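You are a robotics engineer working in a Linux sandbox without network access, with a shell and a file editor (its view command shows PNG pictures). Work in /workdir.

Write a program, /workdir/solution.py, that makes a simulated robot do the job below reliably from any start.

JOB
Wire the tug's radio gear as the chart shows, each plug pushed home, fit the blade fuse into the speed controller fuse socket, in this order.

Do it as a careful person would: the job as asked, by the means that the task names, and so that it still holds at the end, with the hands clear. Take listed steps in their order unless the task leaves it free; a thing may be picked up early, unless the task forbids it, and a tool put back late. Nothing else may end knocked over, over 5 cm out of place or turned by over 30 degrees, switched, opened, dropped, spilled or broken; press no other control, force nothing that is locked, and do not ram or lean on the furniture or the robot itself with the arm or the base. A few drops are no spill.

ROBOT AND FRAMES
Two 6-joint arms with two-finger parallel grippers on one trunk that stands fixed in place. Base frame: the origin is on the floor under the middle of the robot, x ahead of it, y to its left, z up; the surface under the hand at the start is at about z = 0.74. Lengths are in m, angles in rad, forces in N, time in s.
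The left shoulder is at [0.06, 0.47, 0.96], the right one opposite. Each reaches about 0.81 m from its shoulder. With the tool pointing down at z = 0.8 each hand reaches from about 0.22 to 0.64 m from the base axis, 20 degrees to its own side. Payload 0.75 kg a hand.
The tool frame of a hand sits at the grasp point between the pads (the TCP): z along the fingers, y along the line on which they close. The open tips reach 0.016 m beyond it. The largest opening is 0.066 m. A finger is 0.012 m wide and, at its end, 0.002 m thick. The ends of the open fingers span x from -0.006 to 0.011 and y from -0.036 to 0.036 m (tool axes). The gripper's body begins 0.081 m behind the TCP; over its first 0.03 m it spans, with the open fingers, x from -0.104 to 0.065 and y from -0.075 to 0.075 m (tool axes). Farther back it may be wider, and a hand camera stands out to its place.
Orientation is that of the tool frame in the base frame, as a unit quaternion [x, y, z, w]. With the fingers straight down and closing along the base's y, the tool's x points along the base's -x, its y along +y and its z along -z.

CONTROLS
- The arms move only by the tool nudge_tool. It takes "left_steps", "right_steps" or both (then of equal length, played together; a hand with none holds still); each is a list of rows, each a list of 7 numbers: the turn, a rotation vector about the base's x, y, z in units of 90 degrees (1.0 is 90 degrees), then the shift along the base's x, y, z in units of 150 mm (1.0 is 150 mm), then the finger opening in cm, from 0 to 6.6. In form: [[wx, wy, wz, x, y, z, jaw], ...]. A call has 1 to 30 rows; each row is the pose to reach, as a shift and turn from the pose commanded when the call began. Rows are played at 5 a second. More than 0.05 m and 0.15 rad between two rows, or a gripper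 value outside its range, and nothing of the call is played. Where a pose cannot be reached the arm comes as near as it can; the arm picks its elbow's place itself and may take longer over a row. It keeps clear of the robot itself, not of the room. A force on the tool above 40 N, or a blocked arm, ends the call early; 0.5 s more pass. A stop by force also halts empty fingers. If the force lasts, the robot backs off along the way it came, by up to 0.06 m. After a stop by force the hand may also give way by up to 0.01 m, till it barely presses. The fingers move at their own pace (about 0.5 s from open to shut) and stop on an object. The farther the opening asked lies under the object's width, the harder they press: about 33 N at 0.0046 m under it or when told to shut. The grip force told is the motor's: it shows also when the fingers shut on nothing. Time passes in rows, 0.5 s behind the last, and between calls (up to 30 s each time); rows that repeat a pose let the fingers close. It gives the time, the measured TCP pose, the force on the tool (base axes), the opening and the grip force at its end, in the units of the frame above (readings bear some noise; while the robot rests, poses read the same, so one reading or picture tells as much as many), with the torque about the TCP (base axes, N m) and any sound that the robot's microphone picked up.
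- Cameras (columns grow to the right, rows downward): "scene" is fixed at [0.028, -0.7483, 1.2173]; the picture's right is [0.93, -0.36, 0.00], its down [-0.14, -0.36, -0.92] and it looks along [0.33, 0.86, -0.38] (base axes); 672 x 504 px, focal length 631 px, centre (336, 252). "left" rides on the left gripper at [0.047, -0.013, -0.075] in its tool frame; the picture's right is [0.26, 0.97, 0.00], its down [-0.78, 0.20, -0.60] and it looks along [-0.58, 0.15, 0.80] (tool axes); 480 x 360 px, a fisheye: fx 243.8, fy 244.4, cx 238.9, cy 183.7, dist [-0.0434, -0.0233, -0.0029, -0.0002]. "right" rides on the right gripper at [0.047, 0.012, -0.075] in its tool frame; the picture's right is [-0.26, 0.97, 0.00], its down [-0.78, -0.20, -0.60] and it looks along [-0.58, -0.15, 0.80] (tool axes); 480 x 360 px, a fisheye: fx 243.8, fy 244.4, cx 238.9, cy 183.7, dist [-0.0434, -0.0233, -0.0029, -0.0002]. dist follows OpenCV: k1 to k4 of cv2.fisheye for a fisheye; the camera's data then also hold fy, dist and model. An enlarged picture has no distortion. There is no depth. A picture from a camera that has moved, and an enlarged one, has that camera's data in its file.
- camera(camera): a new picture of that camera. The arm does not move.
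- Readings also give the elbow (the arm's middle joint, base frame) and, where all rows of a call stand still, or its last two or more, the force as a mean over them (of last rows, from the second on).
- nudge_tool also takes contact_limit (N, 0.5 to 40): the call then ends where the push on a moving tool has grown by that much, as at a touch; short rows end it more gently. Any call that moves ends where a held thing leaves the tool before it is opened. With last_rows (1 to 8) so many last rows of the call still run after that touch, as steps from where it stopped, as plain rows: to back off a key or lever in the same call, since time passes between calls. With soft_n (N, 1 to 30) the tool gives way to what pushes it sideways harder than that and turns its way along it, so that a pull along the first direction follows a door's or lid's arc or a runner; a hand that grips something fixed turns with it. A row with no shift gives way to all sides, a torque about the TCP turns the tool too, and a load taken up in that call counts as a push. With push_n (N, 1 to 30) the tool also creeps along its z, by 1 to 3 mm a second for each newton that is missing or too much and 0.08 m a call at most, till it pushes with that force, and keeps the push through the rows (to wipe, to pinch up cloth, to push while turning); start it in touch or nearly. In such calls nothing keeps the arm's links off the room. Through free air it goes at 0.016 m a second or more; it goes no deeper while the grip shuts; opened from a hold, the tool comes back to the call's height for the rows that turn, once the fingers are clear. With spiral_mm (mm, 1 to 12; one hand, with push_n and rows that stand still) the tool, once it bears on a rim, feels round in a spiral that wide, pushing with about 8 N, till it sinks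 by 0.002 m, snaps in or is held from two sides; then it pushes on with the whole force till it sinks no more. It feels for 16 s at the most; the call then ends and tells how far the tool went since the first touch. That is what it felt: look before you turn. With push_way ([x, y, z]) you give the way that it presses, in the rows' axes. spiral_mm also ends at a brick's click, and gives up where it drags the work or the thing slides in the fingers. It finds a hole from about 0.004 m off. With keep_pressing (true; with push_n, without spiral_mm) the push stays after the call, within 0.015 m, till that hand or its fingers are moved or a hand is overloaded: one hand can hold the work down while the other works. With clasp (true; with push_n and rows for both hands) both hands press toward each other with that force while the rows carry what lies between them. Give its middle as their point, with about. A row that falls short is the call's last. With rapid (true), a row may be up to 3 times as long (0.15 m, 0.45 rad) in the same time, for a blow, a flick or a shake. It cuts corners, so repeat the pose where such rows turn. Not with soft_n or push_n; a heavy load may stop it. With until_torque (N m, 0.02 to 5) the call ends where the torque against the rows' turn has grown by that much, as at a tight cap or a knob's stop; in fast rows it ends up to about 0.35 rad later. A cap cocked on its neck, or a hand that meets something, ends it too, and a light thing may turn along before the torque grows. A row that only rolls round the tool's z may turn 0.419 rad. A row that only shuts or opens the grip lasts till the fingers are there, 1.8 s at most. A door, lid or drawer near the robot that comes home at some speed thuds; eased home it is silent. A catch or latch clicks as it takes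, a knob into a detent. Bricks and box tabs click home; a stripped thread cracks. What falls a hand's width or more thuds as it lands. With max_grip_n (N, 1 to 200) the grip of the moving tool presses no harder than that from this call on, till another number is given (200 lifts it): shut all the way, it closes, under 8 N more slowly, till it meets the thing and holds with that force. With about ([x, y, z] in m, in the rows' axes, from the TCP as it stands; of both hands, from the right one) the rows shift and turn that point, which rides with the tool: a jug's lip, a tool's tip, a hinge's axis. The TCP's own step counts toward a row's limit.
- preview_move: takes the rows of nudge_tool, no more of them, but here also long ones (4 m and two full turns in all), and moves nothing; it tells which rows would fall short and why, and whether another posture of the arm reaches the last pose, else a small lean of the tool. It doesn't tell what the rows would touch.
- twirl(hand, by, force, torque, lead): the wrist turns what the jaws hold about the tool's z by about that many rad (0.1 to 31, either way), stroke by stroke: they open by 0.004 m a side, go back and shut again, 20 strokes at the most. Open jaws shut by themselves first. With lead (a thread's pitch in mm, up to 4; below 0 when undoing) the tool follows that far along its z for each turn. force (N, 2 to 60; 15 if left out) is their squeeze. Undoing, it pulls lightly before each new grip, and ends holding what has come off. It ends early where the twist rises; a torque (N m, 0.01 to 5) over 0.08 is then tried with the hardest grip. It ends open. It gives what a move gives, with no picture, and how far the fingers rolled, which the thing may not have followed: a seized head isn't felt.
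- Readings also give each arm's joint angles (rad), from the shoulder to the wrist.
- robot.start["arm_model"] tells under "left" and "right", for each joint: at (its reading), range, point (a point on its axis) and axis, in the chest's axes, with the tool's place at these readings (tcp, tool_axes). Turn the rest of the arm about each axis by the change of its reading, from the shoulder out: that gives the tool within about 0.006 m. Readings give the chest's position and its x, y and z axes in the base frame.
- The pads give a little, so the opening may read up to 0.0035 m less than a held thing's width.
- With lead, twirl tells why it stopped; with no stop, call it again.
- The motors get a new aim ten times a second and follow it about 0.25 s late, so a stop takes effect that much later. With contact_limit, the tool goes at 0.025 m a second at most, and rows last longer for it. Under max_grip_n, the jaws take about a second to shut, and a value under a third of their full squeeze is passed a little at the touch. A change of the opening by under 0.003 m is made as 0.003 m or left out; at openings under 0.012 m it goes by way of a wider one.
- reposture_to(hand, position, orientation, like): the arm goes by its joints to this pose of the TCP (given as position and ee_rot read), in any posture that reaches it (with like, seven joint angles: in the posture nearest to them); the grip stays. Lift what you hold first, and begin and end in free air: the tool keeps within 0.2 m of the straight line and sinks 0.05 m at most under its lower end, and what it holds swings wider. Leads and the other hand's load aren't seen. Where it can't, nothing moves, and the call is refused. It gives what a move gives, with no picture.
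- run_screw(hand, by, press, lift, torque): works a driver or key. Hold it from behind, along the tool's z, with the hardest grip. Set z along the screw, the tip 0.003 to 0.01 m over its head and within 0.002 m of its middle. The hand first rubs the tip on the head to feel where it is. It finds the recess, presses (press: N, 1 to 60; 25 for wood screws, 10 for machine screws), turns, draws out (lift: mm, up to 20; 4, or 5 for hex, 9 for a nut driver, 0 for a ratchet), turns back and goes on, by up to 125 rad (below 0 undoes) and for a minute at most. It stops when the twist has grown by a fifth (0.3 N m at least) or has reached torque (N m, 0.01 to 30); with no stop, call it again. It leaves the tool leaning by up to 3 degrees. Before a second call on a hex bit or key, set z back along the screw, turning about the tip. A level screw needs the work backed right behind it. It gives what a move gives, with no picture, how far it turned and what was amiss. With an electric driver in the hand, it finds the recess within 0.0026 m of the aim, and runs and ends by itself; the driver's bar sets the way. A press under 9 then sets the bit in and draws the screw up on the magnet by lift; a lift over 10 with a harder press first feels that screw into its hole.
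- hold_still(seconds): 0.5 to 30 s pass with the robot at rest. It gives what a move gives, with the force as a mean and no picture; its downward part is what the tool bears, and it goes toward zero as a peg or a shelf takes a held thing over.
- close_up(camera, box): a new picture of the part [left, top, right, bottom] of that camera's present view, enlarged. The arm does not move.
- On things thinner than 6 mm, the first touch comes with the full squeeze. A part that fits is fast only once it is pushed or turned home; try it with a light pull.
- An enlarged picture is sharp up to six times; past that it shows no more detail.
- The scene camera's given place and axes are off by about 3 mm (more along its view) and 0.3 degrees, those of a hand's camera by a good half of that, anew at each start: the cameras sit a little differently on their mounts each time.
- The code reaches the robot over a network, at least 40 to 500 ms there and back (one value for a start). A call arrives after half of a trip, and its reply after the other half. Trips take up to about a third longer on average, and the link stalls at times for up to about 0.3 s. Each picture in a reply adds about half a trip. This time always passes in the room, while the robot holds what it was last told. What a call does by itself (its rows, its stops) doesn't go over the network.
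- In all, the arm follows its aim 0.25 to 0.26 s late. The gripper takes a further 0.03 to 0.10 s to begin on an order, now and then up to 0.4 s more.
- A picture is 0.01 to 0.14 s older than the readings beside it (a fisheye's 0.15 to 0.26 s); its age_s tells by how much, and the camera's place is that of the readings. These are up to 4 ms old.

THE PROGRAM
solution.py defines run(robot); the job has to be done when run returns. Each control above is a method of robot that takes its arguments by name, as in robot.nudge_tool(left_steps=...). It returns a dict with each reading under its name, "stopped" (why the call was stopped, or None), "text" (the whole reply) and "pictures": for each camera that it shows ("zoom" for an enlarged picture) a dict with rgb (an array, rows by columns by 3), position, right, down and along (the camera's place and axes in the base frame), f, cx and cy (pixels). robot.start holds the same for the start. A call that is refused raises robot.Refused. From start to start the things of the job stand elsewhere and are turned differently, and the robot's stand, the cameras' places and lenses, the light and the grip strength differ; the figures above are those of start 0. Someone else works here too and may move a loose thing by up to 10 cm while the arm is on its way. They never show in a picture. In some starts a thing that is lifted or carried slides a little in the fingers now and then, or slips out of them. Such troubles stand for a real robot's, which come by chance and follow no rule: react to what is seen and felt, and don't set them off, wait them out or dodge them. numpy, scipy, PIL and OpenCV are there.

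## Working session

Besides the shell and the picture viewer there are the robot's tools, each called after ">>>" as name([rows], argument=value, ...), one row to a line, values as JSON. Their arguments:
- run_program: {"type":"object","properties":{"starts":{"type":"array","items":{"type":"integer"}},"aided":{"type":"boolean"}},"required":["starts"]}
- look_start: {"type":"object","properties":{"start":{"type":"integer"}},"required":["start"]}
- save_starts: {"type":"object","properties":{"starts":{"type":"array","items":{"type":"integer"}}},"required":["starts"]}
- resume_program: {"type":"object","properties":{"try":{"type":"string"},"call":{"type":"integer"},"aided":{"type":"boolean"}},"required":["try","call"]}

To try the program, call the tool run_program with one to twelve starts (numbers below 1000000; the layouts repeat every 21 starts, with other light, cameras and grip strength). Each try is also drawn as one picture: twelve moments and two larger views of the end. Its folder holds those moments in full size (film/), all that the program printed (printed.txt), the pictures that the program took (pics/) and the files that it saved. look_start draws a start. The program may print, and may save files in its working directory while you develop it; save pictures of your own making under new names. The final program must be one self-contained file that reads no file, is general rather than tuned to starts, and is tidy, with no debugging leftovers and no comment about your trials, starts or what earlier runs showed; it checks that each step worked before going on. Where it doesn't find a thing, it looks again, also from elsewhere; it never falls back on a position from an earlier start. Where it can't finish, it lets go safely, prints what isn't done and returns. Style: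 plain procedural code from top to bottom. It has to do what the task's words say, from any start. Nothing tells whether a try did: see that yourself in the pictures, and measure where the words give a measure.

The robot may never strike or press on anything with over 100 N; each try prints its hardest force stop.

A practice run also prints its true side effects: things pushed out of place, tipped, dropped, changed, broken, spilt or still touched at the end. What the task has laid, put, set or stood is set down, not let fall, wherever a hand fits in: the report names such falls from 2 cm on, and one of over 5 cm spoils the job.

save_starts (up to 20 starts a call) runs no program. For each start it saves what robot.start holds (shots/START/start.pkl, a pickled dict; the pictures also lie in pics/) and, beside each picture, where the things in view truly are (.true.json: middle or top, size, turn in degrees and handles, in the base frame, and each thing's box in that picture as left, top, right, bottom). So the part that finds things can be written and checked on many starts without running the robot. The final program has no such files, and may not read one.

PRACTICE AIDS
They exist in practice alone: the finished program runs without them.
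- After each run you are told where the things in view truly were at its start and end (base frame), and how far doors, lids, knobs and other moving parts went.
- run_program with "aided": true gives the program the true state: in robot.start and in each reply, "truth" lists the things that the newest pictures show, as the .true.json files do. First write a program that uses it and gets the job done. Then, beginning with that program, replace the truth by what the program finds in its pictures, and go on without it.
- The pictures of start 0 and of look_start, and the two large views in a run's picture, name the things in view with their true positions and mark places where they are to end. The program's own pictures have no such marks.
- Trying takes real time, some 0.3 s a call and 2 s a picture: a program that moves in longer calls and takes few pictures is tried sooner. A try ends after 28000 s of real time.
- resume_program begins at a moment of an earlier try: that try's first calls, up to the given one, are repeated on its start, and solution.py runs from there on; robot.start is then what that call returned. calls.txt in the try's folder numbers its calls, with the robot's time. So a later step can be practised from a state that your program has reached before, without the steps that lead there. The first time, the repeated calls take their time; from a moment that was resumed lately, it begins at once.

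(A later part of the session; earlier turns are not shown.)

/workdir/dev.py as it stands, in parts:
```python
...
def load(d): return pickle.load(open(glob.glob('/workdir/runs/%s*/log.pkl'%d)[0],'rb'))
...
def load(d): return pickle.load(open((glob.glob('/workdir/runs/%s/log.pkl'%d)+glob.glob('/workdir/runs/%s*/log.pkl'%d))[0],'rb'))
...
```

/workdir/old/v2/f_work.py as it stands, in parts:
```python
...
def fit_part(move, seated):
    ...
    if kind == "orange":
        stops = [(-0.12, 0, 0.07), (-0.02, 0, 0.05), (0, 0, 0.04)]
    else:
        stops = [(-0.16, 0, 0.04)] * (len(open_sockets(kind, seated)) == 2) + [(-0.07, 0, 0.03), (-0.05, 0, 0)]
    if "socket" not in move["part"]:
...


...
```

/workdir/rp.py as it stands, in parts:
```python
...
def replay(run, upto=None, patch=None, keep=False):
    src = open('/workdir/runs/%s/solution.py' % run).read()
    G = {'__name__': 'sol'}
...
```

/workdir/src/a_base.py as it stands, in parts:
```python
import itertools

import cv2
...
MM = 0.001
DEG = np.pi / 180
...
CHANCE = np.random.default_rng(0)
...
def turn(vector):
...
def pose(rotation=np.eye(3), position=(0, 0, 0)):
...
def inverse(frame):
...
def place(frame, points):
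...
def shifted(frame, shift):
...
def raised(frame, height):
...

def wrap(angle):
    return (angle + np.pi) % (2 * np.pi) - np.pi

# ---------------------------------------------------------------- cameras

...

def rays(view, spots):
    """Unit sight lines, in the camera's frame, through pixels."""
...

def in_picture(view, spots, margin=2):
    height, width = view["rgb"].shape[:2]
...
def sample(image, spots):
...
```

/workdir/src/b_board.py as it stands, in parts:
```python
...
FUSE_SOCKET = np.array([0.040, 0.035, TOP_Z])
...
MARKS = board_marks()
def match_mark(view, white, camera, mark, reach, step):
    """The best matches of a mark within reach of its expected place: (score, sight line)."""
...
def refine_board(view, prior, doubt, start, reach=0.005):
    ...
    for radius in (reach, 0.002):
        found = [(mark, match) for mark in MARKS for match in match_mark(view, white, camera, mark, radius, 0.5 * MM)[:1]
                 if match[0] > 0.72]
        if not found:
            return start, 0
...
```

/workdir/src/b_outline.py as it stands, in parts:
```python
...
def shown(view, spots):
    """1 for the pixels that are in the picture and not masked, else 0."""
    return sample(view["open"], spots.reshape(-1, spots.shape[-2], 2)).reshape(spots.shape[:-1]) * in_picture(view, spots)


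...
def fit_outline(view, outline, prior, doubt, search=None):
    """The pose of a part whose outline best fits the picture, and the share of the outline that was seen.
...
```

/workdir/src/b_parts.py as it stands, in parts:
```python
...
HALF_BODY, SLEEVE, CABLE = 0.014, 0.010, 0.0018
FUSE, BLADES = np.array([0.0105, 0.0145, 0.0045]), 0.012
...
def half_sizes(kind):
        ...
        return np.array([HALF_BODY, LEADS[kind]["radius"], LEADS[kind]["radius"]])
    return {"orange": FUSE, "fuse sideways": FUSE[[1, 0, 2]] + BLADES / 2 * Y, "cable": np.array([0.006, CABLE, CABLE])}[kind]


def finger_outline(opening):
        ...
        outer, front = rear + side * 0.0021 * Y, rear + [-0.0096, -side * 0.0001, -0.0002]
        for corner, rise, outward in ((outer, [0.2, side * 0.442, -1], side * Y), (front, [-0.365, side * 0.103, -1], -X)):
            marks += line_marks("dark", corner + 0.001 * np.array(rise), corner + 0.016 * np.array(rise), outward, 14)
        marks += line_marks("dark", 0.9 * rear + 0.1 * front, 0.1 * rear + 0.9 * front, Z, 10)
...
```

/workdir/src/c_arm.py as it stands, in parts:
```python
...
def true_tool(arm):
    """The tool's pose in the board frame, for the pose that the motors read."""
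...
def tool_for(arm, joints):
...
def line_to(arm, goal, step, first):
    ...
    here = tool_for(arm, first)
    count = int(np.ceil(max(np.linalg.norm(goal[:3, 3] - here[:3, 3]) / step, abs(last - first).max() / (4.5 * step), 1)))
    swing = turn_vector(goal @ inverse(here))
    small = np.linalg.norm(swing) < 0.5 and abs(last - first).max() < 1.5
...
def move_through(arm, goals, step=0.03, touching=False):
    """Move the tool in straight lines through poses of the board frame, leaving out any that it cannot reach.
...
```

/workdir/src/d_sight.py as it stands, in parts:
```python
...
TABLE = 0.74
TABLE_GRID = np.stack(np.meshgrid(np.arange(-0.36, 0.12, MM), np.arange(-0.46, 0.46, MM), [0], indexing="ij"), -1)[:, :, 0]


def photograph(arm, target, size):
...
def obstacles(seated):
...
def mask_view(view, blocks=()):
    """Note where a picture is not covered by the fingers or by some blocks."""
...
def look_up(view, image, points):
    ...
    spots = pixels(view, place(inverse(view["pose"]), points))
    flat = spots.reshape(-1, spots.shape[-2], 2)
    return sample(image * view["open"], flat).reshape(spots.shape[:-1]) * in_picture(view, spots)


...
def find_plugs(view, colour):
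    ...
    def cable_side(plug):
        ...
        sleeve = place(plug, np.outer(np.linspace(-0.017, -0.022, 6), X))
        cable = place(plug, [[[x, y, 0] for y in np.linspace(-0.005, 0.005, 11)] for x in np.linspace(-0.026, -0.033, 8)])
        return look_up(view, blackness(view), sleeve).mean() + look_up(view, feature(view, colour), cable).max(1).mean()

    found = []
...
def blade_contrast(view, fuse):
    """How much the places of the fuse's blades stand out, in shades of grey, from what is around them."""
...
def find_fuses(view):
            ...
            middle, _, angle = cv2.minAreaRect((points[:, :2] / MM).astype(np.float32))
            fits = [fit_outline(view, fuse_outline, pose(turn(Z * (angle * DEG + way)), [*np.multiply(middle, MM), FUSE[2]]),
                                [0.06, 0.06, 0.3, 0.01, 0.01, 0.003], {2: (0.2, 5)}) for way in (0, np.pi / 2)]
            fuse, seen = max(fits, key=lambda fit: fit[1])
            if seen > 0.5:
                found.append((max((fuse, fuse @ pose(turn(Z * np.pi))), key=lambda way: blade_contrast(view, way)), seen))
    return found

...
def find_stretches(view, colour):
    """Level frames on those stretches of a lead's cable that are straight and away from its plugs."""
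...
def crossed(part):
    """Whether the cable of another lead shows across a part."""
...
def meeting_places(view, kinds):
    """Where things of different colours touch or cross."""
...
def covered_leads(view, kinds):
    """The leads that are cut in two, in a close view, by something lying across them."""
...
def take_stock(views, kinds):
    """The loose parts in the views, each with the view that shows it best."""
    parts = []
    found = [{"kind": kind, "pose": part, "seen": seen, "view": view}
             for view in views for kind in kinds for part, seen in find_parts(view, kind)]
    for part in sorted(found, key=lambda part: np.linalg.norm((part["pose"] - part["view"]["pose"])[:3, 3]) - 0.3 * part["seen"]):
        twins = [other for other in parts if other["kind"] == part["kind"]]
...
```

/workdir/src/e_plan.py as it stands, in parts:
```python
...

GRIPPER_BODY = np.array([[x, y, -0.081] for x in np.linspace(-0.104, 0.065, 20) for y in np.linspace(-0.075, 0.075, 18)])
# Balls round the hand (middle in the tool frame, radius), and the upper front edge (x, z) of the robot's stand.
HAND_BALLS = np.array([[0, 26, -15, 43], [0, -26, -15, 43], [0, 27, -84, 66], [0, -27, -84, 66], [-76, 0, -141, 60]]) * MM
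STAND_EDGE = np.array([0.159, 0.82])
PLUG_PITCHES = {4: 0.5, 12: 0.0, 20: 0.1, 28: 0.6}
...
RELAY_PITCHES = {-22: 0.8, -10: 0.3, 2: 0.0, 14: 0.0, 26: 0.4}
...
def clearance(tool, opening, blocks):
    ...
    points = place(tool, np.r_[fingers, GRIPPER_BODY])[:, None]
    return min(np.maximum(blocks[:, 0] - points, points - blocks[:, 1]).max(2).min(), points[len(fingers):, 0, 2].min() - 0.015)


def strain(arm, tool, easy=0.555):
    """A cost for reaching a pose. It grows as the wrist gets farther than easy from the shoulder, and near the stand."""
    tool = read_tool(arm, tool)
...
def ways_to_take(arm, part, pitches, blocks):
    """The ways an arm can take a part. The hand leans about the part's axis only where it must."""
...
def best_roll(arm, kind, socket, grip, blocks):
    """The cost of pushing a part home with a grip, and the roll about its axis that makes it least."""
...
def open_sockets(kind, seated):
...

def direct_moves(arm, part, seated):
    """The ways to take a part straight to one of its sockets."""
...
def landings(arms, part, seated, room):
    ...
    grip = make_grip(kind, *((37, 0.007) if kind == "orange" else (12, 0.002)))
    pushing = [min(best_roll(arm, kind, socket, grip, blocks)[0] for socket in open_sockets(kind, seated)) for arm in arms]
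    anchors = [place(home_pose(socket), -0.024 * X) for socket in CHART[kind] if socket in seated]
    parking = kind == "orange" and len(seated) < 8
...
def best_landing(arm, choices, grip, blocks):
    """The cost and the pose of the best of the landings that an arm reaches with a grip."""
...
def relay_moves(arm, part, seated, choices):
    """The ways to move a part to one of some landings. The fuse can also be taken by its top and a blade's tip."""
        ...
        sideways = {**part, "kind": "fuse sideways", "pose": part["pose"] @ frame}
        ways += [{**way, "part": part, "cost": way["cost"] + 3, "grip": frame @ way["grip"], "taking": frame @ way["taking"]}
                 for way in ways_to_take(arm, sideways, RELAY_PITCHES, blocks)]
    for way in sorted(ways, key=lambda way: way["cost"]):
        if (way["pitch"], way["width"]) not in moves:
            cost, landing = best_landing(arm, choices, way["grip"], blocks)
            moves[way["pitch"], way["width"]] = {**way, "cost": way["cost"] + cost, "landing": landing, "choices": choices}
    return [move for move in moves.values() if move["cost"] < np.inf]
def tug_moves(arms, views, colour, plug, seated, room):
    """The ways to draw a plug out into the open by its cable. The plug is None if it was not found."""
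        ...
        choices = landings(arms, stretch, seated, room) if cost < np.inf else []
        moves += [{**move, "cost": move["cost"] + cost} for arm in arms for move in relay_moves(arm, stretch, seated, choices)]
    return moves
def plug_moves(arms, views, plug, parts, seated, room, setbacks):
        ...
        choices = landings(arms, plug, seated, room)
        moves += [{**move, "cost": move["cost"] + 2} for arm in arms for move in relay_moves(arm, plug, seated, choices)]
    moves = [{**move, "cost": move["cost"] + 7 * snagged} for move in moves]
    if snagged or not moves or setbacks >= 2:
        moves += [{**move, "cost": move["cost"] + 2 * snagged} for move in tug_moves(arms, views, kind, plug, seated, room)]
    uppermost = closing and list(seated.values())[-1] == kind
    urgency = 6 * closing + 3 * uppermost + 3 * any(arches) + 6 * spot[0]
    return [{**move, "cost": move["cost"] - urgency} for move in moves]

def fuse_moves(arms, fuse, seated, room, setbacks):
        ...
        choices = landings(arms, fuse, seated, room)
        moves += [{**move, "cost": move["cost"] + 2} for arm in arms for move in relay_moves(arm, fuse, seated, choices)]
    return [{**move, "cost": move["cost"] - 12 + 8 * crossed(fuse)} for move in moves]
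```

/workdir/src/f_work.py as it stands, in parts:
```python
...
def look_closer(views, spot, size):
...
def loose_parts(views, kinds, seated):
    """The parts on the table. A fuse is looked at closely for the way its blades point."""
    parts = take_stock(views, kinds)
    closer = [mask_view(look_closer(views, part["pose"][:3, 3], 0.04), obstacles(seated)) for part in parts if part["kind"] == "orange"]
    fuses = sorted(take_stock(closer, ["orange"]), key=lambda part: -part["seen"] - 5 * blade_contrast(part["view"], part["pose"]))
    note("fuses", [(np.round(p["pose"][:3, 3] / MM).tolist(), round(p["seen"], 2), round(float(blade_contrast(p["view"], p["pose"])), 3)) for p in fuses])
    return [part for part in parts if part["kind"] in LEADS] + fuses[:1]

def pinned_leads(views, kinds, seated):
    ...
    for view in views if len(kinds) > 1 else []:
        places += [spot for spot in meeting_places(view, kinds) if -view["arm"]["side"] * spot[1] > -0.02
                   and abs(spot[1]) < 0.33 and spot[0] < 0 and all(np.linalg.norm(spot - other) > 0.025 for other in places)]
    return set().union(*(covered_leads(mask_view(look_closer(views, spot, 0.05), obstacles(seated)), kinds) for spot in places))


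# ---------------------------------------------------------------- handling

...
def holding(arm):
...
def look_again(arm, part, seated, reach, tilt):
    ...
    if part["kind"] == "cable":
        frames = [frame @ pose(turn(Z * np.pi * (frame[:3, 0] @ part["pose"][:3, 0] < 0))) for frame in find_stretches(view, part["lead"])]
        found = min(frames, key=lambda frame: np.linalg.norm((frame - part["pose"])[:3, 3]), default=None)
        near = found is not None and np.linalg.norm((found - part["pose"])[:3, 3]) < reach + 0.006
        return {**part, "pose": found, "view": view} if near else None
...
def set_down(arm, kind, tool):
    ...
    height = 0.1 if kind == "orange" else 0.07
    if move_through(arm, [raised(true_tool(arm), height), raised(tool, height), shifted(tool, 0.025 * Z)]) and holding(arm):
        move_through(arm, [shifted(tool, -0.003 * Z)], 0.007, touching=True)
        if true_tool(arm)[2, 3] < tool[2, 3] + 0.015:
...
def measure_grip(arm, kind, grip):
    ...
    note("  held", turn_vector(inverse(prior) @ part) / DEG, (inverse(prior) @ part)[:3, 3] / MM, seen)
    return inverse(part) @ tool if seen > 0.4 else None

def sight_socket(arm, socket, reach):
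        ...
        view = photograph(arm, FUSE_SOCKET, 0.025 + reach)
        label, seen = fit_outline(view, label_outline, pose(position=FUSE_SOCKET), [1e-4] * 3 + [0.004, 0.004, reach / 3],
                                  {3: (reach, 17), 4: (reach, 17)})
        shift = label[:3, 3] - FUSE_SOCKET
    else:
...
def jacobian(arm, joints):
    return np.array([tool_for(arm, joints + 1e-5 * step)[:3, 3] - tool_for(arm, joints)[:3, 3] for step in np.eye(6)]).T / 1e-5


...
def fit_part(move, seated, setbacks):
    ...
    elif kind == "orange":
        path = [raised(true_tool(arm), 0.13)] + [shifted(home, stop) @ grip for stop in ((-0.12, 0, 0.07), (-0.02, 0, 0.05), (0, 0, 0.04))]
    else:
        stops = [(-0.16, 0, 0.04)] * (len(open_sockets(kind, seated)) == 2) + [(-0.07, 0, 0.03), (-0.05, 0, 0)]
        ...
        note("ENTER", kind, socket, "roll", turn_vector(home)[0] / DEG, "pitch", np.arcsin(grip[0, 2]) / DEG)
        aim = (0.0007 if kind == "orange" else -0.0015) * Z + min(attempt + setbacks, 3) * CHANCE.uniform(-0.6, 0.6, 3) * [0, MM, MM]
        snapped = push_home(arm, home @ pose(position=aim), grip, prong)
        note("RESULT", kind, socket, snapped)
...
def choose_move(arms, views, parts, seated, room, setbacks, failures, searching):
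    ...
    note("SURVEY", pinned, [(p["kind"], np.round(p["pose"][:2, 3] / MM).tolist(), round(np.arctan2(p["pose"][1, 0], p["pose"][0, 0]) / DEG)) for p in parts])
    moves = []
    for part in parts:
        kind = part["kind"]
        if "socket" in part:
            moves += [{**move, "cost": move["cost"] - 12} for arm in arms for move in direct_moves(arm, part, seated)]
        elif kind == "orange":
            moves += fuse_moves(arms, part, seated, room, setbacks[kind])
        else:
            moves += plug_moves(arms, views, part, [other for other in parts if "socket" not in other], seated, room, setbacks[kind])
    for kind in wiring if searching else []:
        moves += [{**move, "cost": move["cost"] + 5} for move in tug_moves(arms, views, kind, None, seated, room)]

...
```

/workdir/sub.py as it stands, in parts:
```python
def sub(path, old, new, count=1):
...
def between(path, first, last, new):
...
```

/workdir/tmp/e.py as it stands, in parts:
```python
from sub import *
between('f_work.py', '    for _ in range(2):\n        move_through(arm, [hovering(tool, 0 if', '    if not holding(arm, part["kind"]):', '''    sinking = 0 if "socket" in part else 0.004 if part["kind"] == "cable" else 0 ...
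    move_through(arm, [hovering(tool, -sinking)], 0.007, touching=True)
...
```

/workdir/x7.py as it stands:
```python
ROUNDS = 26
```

```bash
cd /workdir && cat > tmp/edit.py <<'EOF'
import sys; sys.path.insert(0, '/workdir')
from sub import *
between('a_base.py', 'def wrap(angle):', '# ---------------------------------------------------------------- cameras', '')
between('a_base.py', 'def rays(view, spots):', 'def in_picture', '')
sub('b_board.py', '''        found = [(mark, match) for mark in MARKS for match in match_mark(view, white, camera, mark, radius, 0.5 * MM)[:1]
                 if match[0] > 0.72]
''', '''        found = [(mark, match) for mark in MARKS
                 for match in match_mark(view, white, camera, mark, radius, 0.5 * MM)[:1] if match[0] > 0.72]
''')
sub('b_outline.py', '''    return sample(view["open"], spots.reshape(-1, spots.shape[-2], 2)).reshape(spots.shape[:-1]) * in_picture(view, spots)
''', '''    flat = spots.reshape(-1, spots.shape[-2], 2)
    return sample(view["open"], flat).reshape(spots.shape[:-1]) * in_picture(view, spots)
''')
sub('b_parts.py', '''    return {"orange": FUSE, "fuse sideways": FUSE[[1, 0, 2]] + BLADES / 2 * Y, "cable": np.array([0.006, CABLE, CABLE])}[kind]
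''', '''    return {"orange": FUSE, "fuse sideways": FUSE[[1, 0, 2]] + BLADES / 2 * Y,
            "cable": np.array([0.006, CABLE, CABLE])}[kind]
''')
sub('b_parts.py', '''        for corner, rise, outward in ((outer, [0.2, side * 0.442, -1], side * Y), (front, [-0.365, side * 0.103, -1], -X)):
''', '''        edges = (outer, [0.2, side * 0.442, -1], side * Y), (front, [-0.365, side * 0.103, -1], -X)
        for corner, rise, outward in edges:
''')
sub('c_arm.py', '''    count = int(np.ceil(max(np.linalg.norm(goal[:3, 3] - here[:3, 3]) / step, abs(last - first).max() / (4.5 * step), 1)))
''', '''    length = max(np.linalg.norm(goal[:3, 3] - here[:3, 3]), abs(last - first).max() / 4.5)
    count = int(np.ceil(max(length / step, 1)))
''')
sub('d_sight.py', '''TABLE_GRID = np.stack(np.meshgrid(np.arange(-0.36, 0.12, MM), np.arange(-0.46, 0.46, MM), [0], indexing="ij"), -1)[:, :, 0]
''', '''TABLE_GRID = np.stack(np.meshgrid(np.arange(-0.36, 0.12, MM), np.arange(-0.46, 0.46, MM), [0], indexing="ij"),
                      -1)[:, :, 0]
''')
sub('d_sight.py', '''        cable = place(plug, [[[x, y, 0] for y in np.linspace(-0.005, 0.005, 11)] for x in np.linspace(-0.026, -0.033, 8)])
''', '''        cable = place(plug, [[[x, y, 0] for y in np.linspace(-0.005, 0.005, 11)]
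                             for x in np.linspace(-0.026, -0.033, 8)])
''')
sub('d_sight.py', '''            fits = [fit_outline(view, fuse_outline, pose(turn(Z * (angle * DEG + way)), [*np.multiply(middle, MM), FUSE[2]]),
                                [0.06, 0.06, 0.3, 0.01, 0.01, 0.003], {2: (0.2, 5)}) for way in (0, np.pi / 2)]
            fuse, seen = max(fits, key=lambda fit: fit[1])
            if seen > 0.5:
                found.append((max((fuse, fuse @ pose(turn(Z * np.pi))), key=lambda way: blade_contrast(view, way)), seen))
''', '''            priors = [pose(turn(Z * (angle * DEG + way)), [*np.multiply(middle, MM), FUSE[2]]) for way in (0, np.pi / 2)]
            fits = [fit_outline(view, fuse_outline, prior, [0.06, 0.06, 0.3, 0.01, 0.01, 0.003], {2: (0.2, 5)})
                    for prior in priors]
            fuse, seen = max(fits, key=lambda fit: fit[1])
            if seen > 0.5:
                ways = fuse, fuse @ pose(turn(Z * np.pi))
                found.append((max(ways, key=lambda way: blade_contrast(view, way)), seen))
'''.replace('priors = [pose(turn(Z * (angle * DEG + way)), [*np.multiply(middle, MM), FUSE[2]]) for way in (0, np.pi / 2)]',
            'priors = [pose(turn(Z * (angle + way) * DEG), [*np.multiply(middle, MM), FUSE[2]]) for way in (0, 90)]'))
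sub('d_sight.py', '''    parts = []
    found = [{"kind"''', '''    def poorness(part):
        return np.linalg.norm((part["pose"] - part["view"]["pose"])[:3, 3]) - 0.3 * part["seen"]

    parts = []
    found = [{"kind"''')
sub('d_sight.py', '''sorted(found, key=lambda part: np.linalg.norm((part["pose"] - part["view"]["pose"])[:3, 3]) - 0.3 * part["seen"]):''', 'sorted(found, key=poorness):')
sub('e_plan.py', '''for x in np.linspace(-0.104, 0.065, 20) for y in np.linspace(-0.075, 0.075, 18)])''', '''for x in np.linspace(-0.104, 0.065, 20)
                         for y in np.linspace(-0.075, 0.075, 18)])''')
sub('e_plan.py', '''[0, -27, -84, 66], [-76, 0, -141, 60]]) * MM''', '''[0, -27, -84, 66],
                       [-76, 0, -141, 60]]) * MM''')
sub('e_plan.py', '''    return min(np.maximum(blocks[:, 0] - points, points - blocks[:, 1]).max(2).min(), points[len(fingers):, 0, 2].min() - 0.015)
''', '''    from_gear = np.maximum(blocks[:, 0] - points, points - blocks[:, 1]).max(2).min()
    return min(from_gear, points[len(fingers):, 0, 2].min() - 0.015)
''')
sub('e_plan.py', '"""A cost for reaching a pose. It grows as the wrist gets farther than easy from the shoulder, and near the stand."""',
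    '"""A cost for reaching a pose. It grows near the stand, and with the wrist farther than easy from the shoulder."""')
sub('e_plan.py', '''    pushing = [min(best_roll(arm, kind, socket, grip, blocks)[0] for socket in open_sockets(kind, seated)) for arm in arms]
''', '''    sockets = open_sockets(kind, seated)
    pushing = [min(best_roll(arm, kind, socket, grip, blocks)[0] for socket in sockets) for arm in arms]
''')
sub('e_plan.py', '''        ways += [{**way, "part": part, "cost": way["cost"] + 3, "grip": frame @ way["grip"], "taking": frame @ way["taking"]}
                 for way in ways_to_take(arm, sideways, RELAY_PITCHES, blocks)]
''', '''        ways += [{**way, "part": part, "grip": frame @ way["grip"], "taking": frame @ way["taking"]}
                 for way in dearer(ways_to_take(arm, sideways, RELAY_PITCHES, blocks), 3)]
''')
sub('e_plan.py', '''        if (way["pitch"], way["width"]) not in moves:
            cost, landing = best_landing(arm, choices, way["grip"], blocks)
            moves[way["pitch"], way["width"]] = {**way,''', '''        style = way["pitch"], way["width"]
        if style not in moves:
            cost, landing = best_landing(arm, choices, way["grip"], blocks)
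            moves[style] = {**way,''')
sub('e_plan.py', '''def direct_moves(arm, part, seated):''', '''def dearer(moves, cost):
    return [{**move, "cost": move["cost"] + cost} for move in moves]


def direct_moves(arm, part, seated):''')
sub('e_plan.py', '''moves += [{**move, "cost": move["cost"] + cost} for arm in arms for move in relay_moves(arm, stretch, seated, choices)]''',
    '''moves += dearer([move for arm in arms for move in relay_moves(arm, stretch, seated, choices)], cost)''')
sub('e_plan.py', '''moves += [{**move, "cost": move["cost"] + 2} for arm in arms for move in relay_moves(arm, plug, seated, choices)]
    moves = [{**move, "cost": move["cost"] + 7 * snagged} for move in moves]''',
    '''moves += dearer([move for arm in arms for move in relay_moves(arm, plug, seated, choices)], 2)
    moves = dearer(moves, 7 * snagged)''')
sub('e_plan.py', '''moves += [{**move, "cost": move["cost"] + 2 * snagged} for move in tug_moves(arms, views, kind, plug, seated, room)]''',
    '''moves += dearer(tug_moves(arms, views, kind, plug, seated, room), 2 * snagged)''')
sub('e_plan.py', '''return [{**move, "cost": move["cost"] - urgency} for move in moves]''', 'return dearer(moves, -urgency)')
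sub('e_plan.py', '''moves += [{**move, "cost": move["cost"] + 2} for arm in arms for move in relay_moves(arm, fuse, seated, choices)]
    return [{**move, "cost": move["cost"] - 12 + 8 * crossed(fuse)} for move in moves]''',
    '''moves += dearer([move for arm in arms for move in relay_moves(arm, fuse, seated, choices)], 2)
    return dearer(moves, 8 * crossed(fuse) - 12)''')
sub('f_work.py', '''    parts = take_stock(views, kinds)
    closer = [mask_view(look_closer(views, part["pose"][:3, 3], 0.04), obstacles(seated)) for part in parts if part["kind"] == "orange"]
    fuses = sorted(take_stock(closer, ["orange"]), key=lambda part: -part["seen"] - 5 * blade_contrast(part["view"], part["pose"]))
''', '''    parts = take_stock(views, kinds)
    closer = [look_closer(views, part["pose"][:3, 3], 0.04) for part in parts if part["kind"] == "orange"]
    fuses = take_stock([mask_view(view, obstacles(seated)) for view in closer], ["orange"])
    fuses.sort(key=lambda fuse: -fuse["seen"] - 5 * blade_contrast(fuse["view"], fuse["pose"]))
''')
sub('f_work.py', '''        places += [spot for spot in meeting_places(view, kinds) if -view["arm"]["side"] * spot[1] > -0.02
                   and abs(spot[1]) < 0.33 and spot[0] < 0 and all(np.linalg.norm(spot - other) > 0.025 for other in places)]
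    return set().union(*(covered_leads(mask_view(look_closer(views, spot, 0.05), obstacles(seated)), kinds) for spot in places))
''', '''        places += [spot for spot in meeting_places(view, kinds)
                   if -0.02 < -view["arm"]["side"] * spot[1] < 0.33 and spot[0] < 0
                   and all(np.linalg.norm(spot - other) > 0.025 for other in places)]
    closer = (mask_view(look_closer(views, spot, 0.05), obstacles(seated)) for spot in places)
    return set().union(*(covered_leads(view, kinds) for view in closer))
''')
sub('f_work.py', '''        frames = [frame @ pose(turn(Z * np.pi * (frame[:3, 0] @ part["pose"][:3, 0] < 0))) for frame in find_stretches(view, part["lead"])]
''', '''        frames = [frame @ pose(turn(Z * np.pi * (frame[:3, 0] @ part["pose"][:3, 0] < 0)))
                  for frame in find_stretches(view, part["lead"])]
''')
sub('f_work.py', '''    if move_through(arm, [raised(true_tool(arm), height), raised(tool, height), shifted(tool, 0.025 * Z)]) and holding(arm):
''', '''    path = [raised(true_tool(arm), height), raised(tool, height), shifted(tool, 0.025 * Z)]
    if move_through(arm, path) and holding(arm):
''')
sub('f_work.py', '''        label, seen = fit_outline(view, label_outline, pose(position=FUSE_SOCKET), [1e-4] * 3 + [0.004, 0.004, reach / 3],
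                                  {3: (reach, 17), 4: (reach, 17)})
''', '''        label, seen = fit_outline(view, label_outline, pose(position=FUSE_SOCKET),
                                  [1e-4] * 3 + [0.004, 0.004, reach / 3], {3: (reach, 17), 4: (reach, 17)})
''')
sub('f_work.py', '''    return np.array([tool_for(arm, joints + 1e-5 * step)[:3, 3] - tool_for(arm, joints)[:3, 3] for step in np.eye(6)]).T / 1e-5
''', '''    shifts = [(tool_for(arm, joints + 1e-5 * step) - tool_for(arm, joints))[:3, 3] for step in np.eye(6)]
    return np.transpose(shifts) / 1e-5
''')
sub('f_work.py', '''        path = [raised(true_tool(arm), 0.13)] + [shifted(home, stop) @ grip for stop in ((-0.12, 0, 0.07), (-0.02, 0, 0.05), (0, 0, 0.04))]
''', '''        stops = [(-0.12, 0, 0.07), (-0.02, 0, 0.05), (0, 0, 0.04)]
        path = [raised(true_tool(arm), 0.13)] + [shifted(home, stop) @ grip for stop in stops]
''')
sub('f_work.py', '''        aim = (0.0007 if kind == "orange" else -0.0015) * Z + min(attempt + setbacks, 3) * CHANCE.uniform(-0.6, 0.6, 3) * [0, MM, MM]
''', '''        scatter = min(attempt + setbacks, 3) * CHANCE.uniform(-0.6, 0.6, 3) * [0, MM, MM]
        aim = (0.0007 if kind == "orange" else -0.0015) * Z + scatter
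''')
sub('f_work.py', '''    moves = []
    for part in parts:
        kind = part["kind"]
        if "socket" in part:
            moves += [{**move, "cost": move["cost"] - 12} for arm in arms for move in direct_moves(arm, part, seated)]
''', '''    moves, loose = [], [part for part in parts if "socket" not in part]
    for part in parts:
        kind = part["kind"]
        if "socket" in part:
            moves += dearer([move for arm in arms for move in direct_moves(arm, part, seated)], -12)
''')
sub('f_work.py', '''part, [other for other in parts if "socket" not in other], seated, room, setbacks[kind])''', 'part, loose, seated, room, setbacks[kind])')
sub('f_work.py', '''moves += [{**move, "cost": move["cost"] + 5} for move in tug_moves(arms, views, kind, None, seated, room)]''',
    'moves += dearer(tug_moves(arms, views, kind, None, seated, room), 5)')
sub('f_work.py', 'return inverse(part) @ tool if seen > 0.4 else None', 'return inverse(part) @ tool if seen > 0.35 else None')
sub('a_base.py', 'import itertools\n', '''"""Wire the tug's radio gear as the chart shows, then fit the blade fuse.

Each arm is calibrated against the white marks on the gear. Round by round the table is looked over and the best next
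move is made: a plug or the fuse is taken, lined up with its socket by sight, pushed until it snaps, and inspected.
"""
import itertools
''')
EOF
python3 tmp/edit.py && python3 final.py | head -1; awk 'length > 120 {print FILENAME": "FNR": "length": "$0}' solution.py; python3 -c "import solution"; python3 -m pyflakes solution.py 2>&1 | head; grep -n "note\|probe\|truth\|open(" solution.py | head; cat rp.py
```

```text
1642 lines; unused: set() ; longest 120
python3.13: No module named pyflakes
"""Offline replay of a logged run with the run's own solution.py; hooks collect the fits."""
import pickle, numpy as np, glob
def replay(run, upto=None, patch=None, keep=False):
    src = open('/workdir/runs/%s/solution.py' % run).read()
    G = {'__name__': 'sol'}
    exec(src, G)
    L = pickle.load(open('/workdir/runs/%s/log.pkl' % run, 'rb'))
    G['REPLAY'] = (run, len(L) if upto is None else upto)
    fits = []
    old = G['fit_outline']
    def hook(view, outline, prior, doubt, search=None):
        res = old(view, outline, prior, doubt, search)
        import sys
        f = sys._getframe(1)
        fits.append(dict(n=len(G['LOG']) - 1, view={k: v for k, v in view.items()}, prior=prior, doubt=doubt, search=search, pose=res[0], seen=res[1],
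                         who=f.f_code.co_name, args={k: v for k, v in f.f_locals.items() if k in ('kind', 'colour', 'socket', 'grip')}, truth=G['LOG'][-1].get('truth')))
        return res
    if keep: G['fit_outline'] = hook
    class R:
        start = L[0]; Refused = Exception
        def __getattr__(s, n): raise SystemExit
    if patch: patch(G)
    try: G['main'](G['Rec'](R()))
    except (SystemExit, SystemError): pass
    return fits, G
if __name__ == '__main__':
    import sys
    for run in sys.argv[1:]:
        fits, G = replay(run)
        keep = [f for f in fits if f['who'] in ('measure_grip', 'sight_socket')]
        pickle.dump(keep, open('/workdir/tmp/fits_%s.pkl' % run, 'wb'))
        print(run, len(fits), len(keep))
```

```bash
cd /workdir && ./mk x7.py && cp solution.py tmp/exp_solution.py && python3 final.py | head -1 && cat > tmp/chk.py <<'EOF'
import pickle, sys, numpy as np
run = sys.argv[1]
L = pickle.load(open('/workdir/runs/%s/log.pkl' % run, 'rb'))
sys.path.insert(0, '/workdir')
import solution
class R:
    start = L[0]; Refused = ZeroDivisionError; n = 0; worst = 0
    def __getattr__(s, name):
        def call(**kw):
            R.n += 1
            r = L[R.n]
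            if r['name'] != name: print('diverged at', R.n, name, r['name']); raise SystemExit
            for k in kw:
                if k.endswith('steps'):
                    if k not in r['kw'] or np.shape(kw[k]) != np.shape(r['kw'][k]): print('shape differs at', R.n); continue
                    R.worst = max(R.worst, abs(np.array(kw[k]) - r['kw'][k]).max())
            return r
        return call
solution.run(R())
print(R.n, len(L) - 1, R.worst)
EOF
ls runs | tail -12; time python3 tmp/chk.py 031_start17
```

```text
1642 lines; unused: set() ; longest 120
030_start7
030_start9
031_start17
031_start22
031_start3
031_start30
031_start31
031_start32
031_start35
031_start36
031_start37
031_start41
shape differs at 20
diverged at 425 nudge_tool close_up
real	0m27.598s
user	0m26.480s
sys	0m1.800s
```

```bash
cd /workdir && grep -n "^\[\(1[5-9]\|2[0-5]\|41[5-9]\|42[0-9]\)\]" runs/031_start17/notes.txt | cut -c1-220; diff <(grep -v "^\s*\(note\|probe\)(" runs/031_start17/solution.py | head -1640) <(cat old/v5/*.py | grep -v "^\s*\(note\|probe\)(") | head -40
```

```text
15:[15]   marks left 18
16:[16]   marks right 10
17:[17] fuses [([-166.0, 238.0, -1.0], np.float64(0.94), 0.135)]
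18:[19] SURVEY {'yellow'} [('yellow', [-257.0, 236.0], 106), ('green', [-191.0, -213.0], -88), ('yellow', [-159.0, -114.0], -75), ('blue', [-136.0, -208.0], -93), ('green', [-198.0, 140.0], 89), ('red', [-173.0, 10.0], -
19:[19] MOVE right orange [-0.1655  0.2377] [ 0.015 -0.36 ] -5.3 
20:[20]      land False [ -3.9 -17.4  79.5   4.2 -51.    3.2] [ -5.2 -10.5 -14.4] [ 3.  19.5 10.5  2.5  5.5  3.5] [ 1  1  1 -1 -1  1] right False
21:[21] again [0.1 4.  7.1] [7.8 7.3 1. ] 0.0054 0.9634
22:[21] grip 5.1 pitch 26 inset 5.0 open 0.041 width 0.029 lean 12.0
23:[22]      land False [  1.3   1.5  -8.3 -12.2  -0.5  22.2] [1.6 1.6 2.2] [ 3.  19.5 10.5  2.5  5.5  3.5] [-1  1 -1  1 -1 -1] right False
24:[23] again [-1.8 -1.  -1.7] [0.7 2.  0.1] 0.0038 0.9634
25:[24]      land True [-0.7 -2.7 -1.   0.   5.4 -1.3] [ 0.3 -0.4  1.7] [ 3.  19.5 10.5  2.5  5.5  3.5] [-1  1 -1  1  1 -1] right False
26:[25]      land True [-1.6 -7.6  7.2  2.6 -4.9 -3.7] [0.8 0.1 2.8] [ 2.9 20.  10.3  2.5  4.4  3.2] [ 0  1 -1  0 -1  0] right True
27:[25] down [-1.4 -0.1 -0.9]
445:[415]    <415> None ['heard: snap']
446:[415]   push 14.5 0.0 [1.5 0.  1.8] [-30. -19.   4.]
447:[417] RESULT yellow MOTOR True
448:[417]     truth-est [-1.2  0.7  1.4] at [-14.  69.  43.] tilt 88 est 89.1
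449:[419]      land True [-1.8  5.9 -5.3 -3.6 -0.4  2.3] [ 1.7 -0.5 -1.7] [ 2.2 22.3  7.3  2.   2.8  2.6] [ 0 -1  1  1  1 -1] right False
450:[420]      land False [  0.   25.7 -82.   -3.1  29.4 -17.7] [ 4.3  5.8 14.9] [ 2.2 23.5  8.4  2.7  2.8  3.1] [ 1 -1 -1 -1  1 -1] right False
451:[421]   marks left 12
452:[422]   marks right 7
453:[423] inspect MOTOR -0.1 0.9
454:[425] fuses [([23.0, -362.0, 4.0], np.float64(1.02), 0.016)]
455:[425] SURVEY set() [('yellow', [-147.0, -104.0], -148), ('orange', [23.0, -362.0], -137)]
456:[425] MOVE right cable [-0.0812  0.0426] [-0.185  0.09 ] -2.4 
457:[426]      land False [ -6.1  19.9   9.   12.2   6.  -12.7] [ -4.   -6.  -13.7] [ 2.2 23.5  8.4  2.7  2.8  3.1] [-1  1  1  1 -1 -1] right False
458:[427] grip 0.4762 pitch 14 inset 5.0 open 0.0216 width 0.0036 lean 0.0
459:[428]      land False [-1.4 -7.5  6.2  8.9 -3.3 -2.8] [-0.3  0.3  2.6] [ 2.2 23.5  8.4  2.7  2.8  3.1] [ 1  1 -1  1 -1 -1] right False
289c289
<             if kind == "orange":  # Overexposed, it turns paler and toward yellow.
---
>             if kind == "orange":  # Overexposed, it turns paler and its hue strays.
291c291
<                 hue, pale = hue + 5 * burnt, pale - 0.12 * burnt
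---
>                 hue, spread, pale = hue + 2 * burnt, spread + 3 * burnt, pale - 0.14 * burnt
1387c1387
<             if grip is None or clearance(home @ grip, arm["width"], BLOCKS) < 0.0005:
---
>             if grip is None or clearance(home @ grip, arm["width"], BLOCKS) < 0:
1626,1640d1625
< 
< ROUNDS = 26
< 
< 
< import pickle, time, sys, traceback
< LOG = []
< REPLAY = globals().get('REPLAY')
< class Rec:
<     def __init__(s, robot):
<         s._r = robot; s.start = robot.start; s.Refused = getattr(robot, 'Refused', Exception); s.old = []
<         if REPLAY:
<             s.old = pickle.load(open('/workdir/runs/%s/log.pkl' % REPLAY[0], 'rb'))[:REPLAY[1] + 1]; s.start = s.old[0]
<         LOG.append(dict(s.start, name='start', kw={}, n=0))
<     def __getattr__(s, name):
<         def call(**kw):
```

```bash
cd /workdir && cp solution.py tmp/final_keep.py && sed -i 's/hue, spread, pale = hue + 2 \* burnt, spread + 3 \* burnt, pale - 0.14 \* burnt/hue, pale = hue + 5 * burnt, pale - 0.12 * burnt/' solution.py && python3 tmp/chk.py 031_start17; python3 tmp/chk.py 031_start36; python3 final.py | head -1; cmp solution.py tmp/final_keep.py && echo same
```

```text
diverged at 541 close_up nudge_tool
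All eight plugs and the fuse are home.
552 552 0
1642 lines; unused: set() ; longest 120
same
```

```bash
cd /workdir && grep -n "^\[\(53[5-9]\|54[0-3]\)\]" runs/031_start17/notes.txt | cut -c1-200
```

```text
573:[535]      land True [-1.  -7.5  4.1  2.6  2.4 -5.3] [-0.  -0.2  3. ] [ 2.2 22.5  9.6  2.2  2.8  1.8] [ 0  1  1 -1 -1  1] right True
574:[535] down [-0.4 -0.2 -1.5]
575:[536] shut 0.0137
576:[537]      land False [  0.4  16.1 -28.4   0.3  14.4   0.5] [ 0.9  2.5 -0.8] [ 2.2 22.5  9.6  2.2  2.8  1.8] [ 0 -1 -1  1  1 -1] right False
577:[538]      land False [-11.5  12.6 -23.8  43.7  48.9 -28.3] [-2.4 -0.2 -0.1] [ 2.2 22.5  9.6  2.2  2.8  1.8] [-1  1 -1  1 -1 -1] right False
578:[539]      land True [ 0.2 -1.8  6.4 -3.1 -5.1 -1.9] [-0.3 -1.  -0.9] [ 2.2 22.5  9.6  2.2  2.8  1.8] [-1  1 -1 -1  1  1] right False
579:[540]   held [ 0.  -2.8 -0.1] [ 0.2 -0.1 -2.1] 0.8101
580:[540] LOST 0.0137
581:[541]      land False [-1.1 -0.5  5.7 -1.9 -1.9 -4.8] [-0.3 -1.7 -1.5] [ 2.3 22.8 10.9  1.6  3.8  2.1] [ 1 -1  1  1 -1  1] right False
582:[542]      land False [  9.3   2.9 -12.7 -32.7  27.1  11.2] [ 0.3 -1.9  2.5] [ 2.3 22.8 10.9  1.6  3.8  2.1] [ 1  1  1 -1 -1  1] right False
583:[543]      land True [  0.6 -12.4   4.1   1.    5.5   4. ] [-0.4  0.2  5.5] [ 2.3 22.8 10.9  1.6  3.8  2.1] [-1  1  1  1 -1 -1] right True
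```

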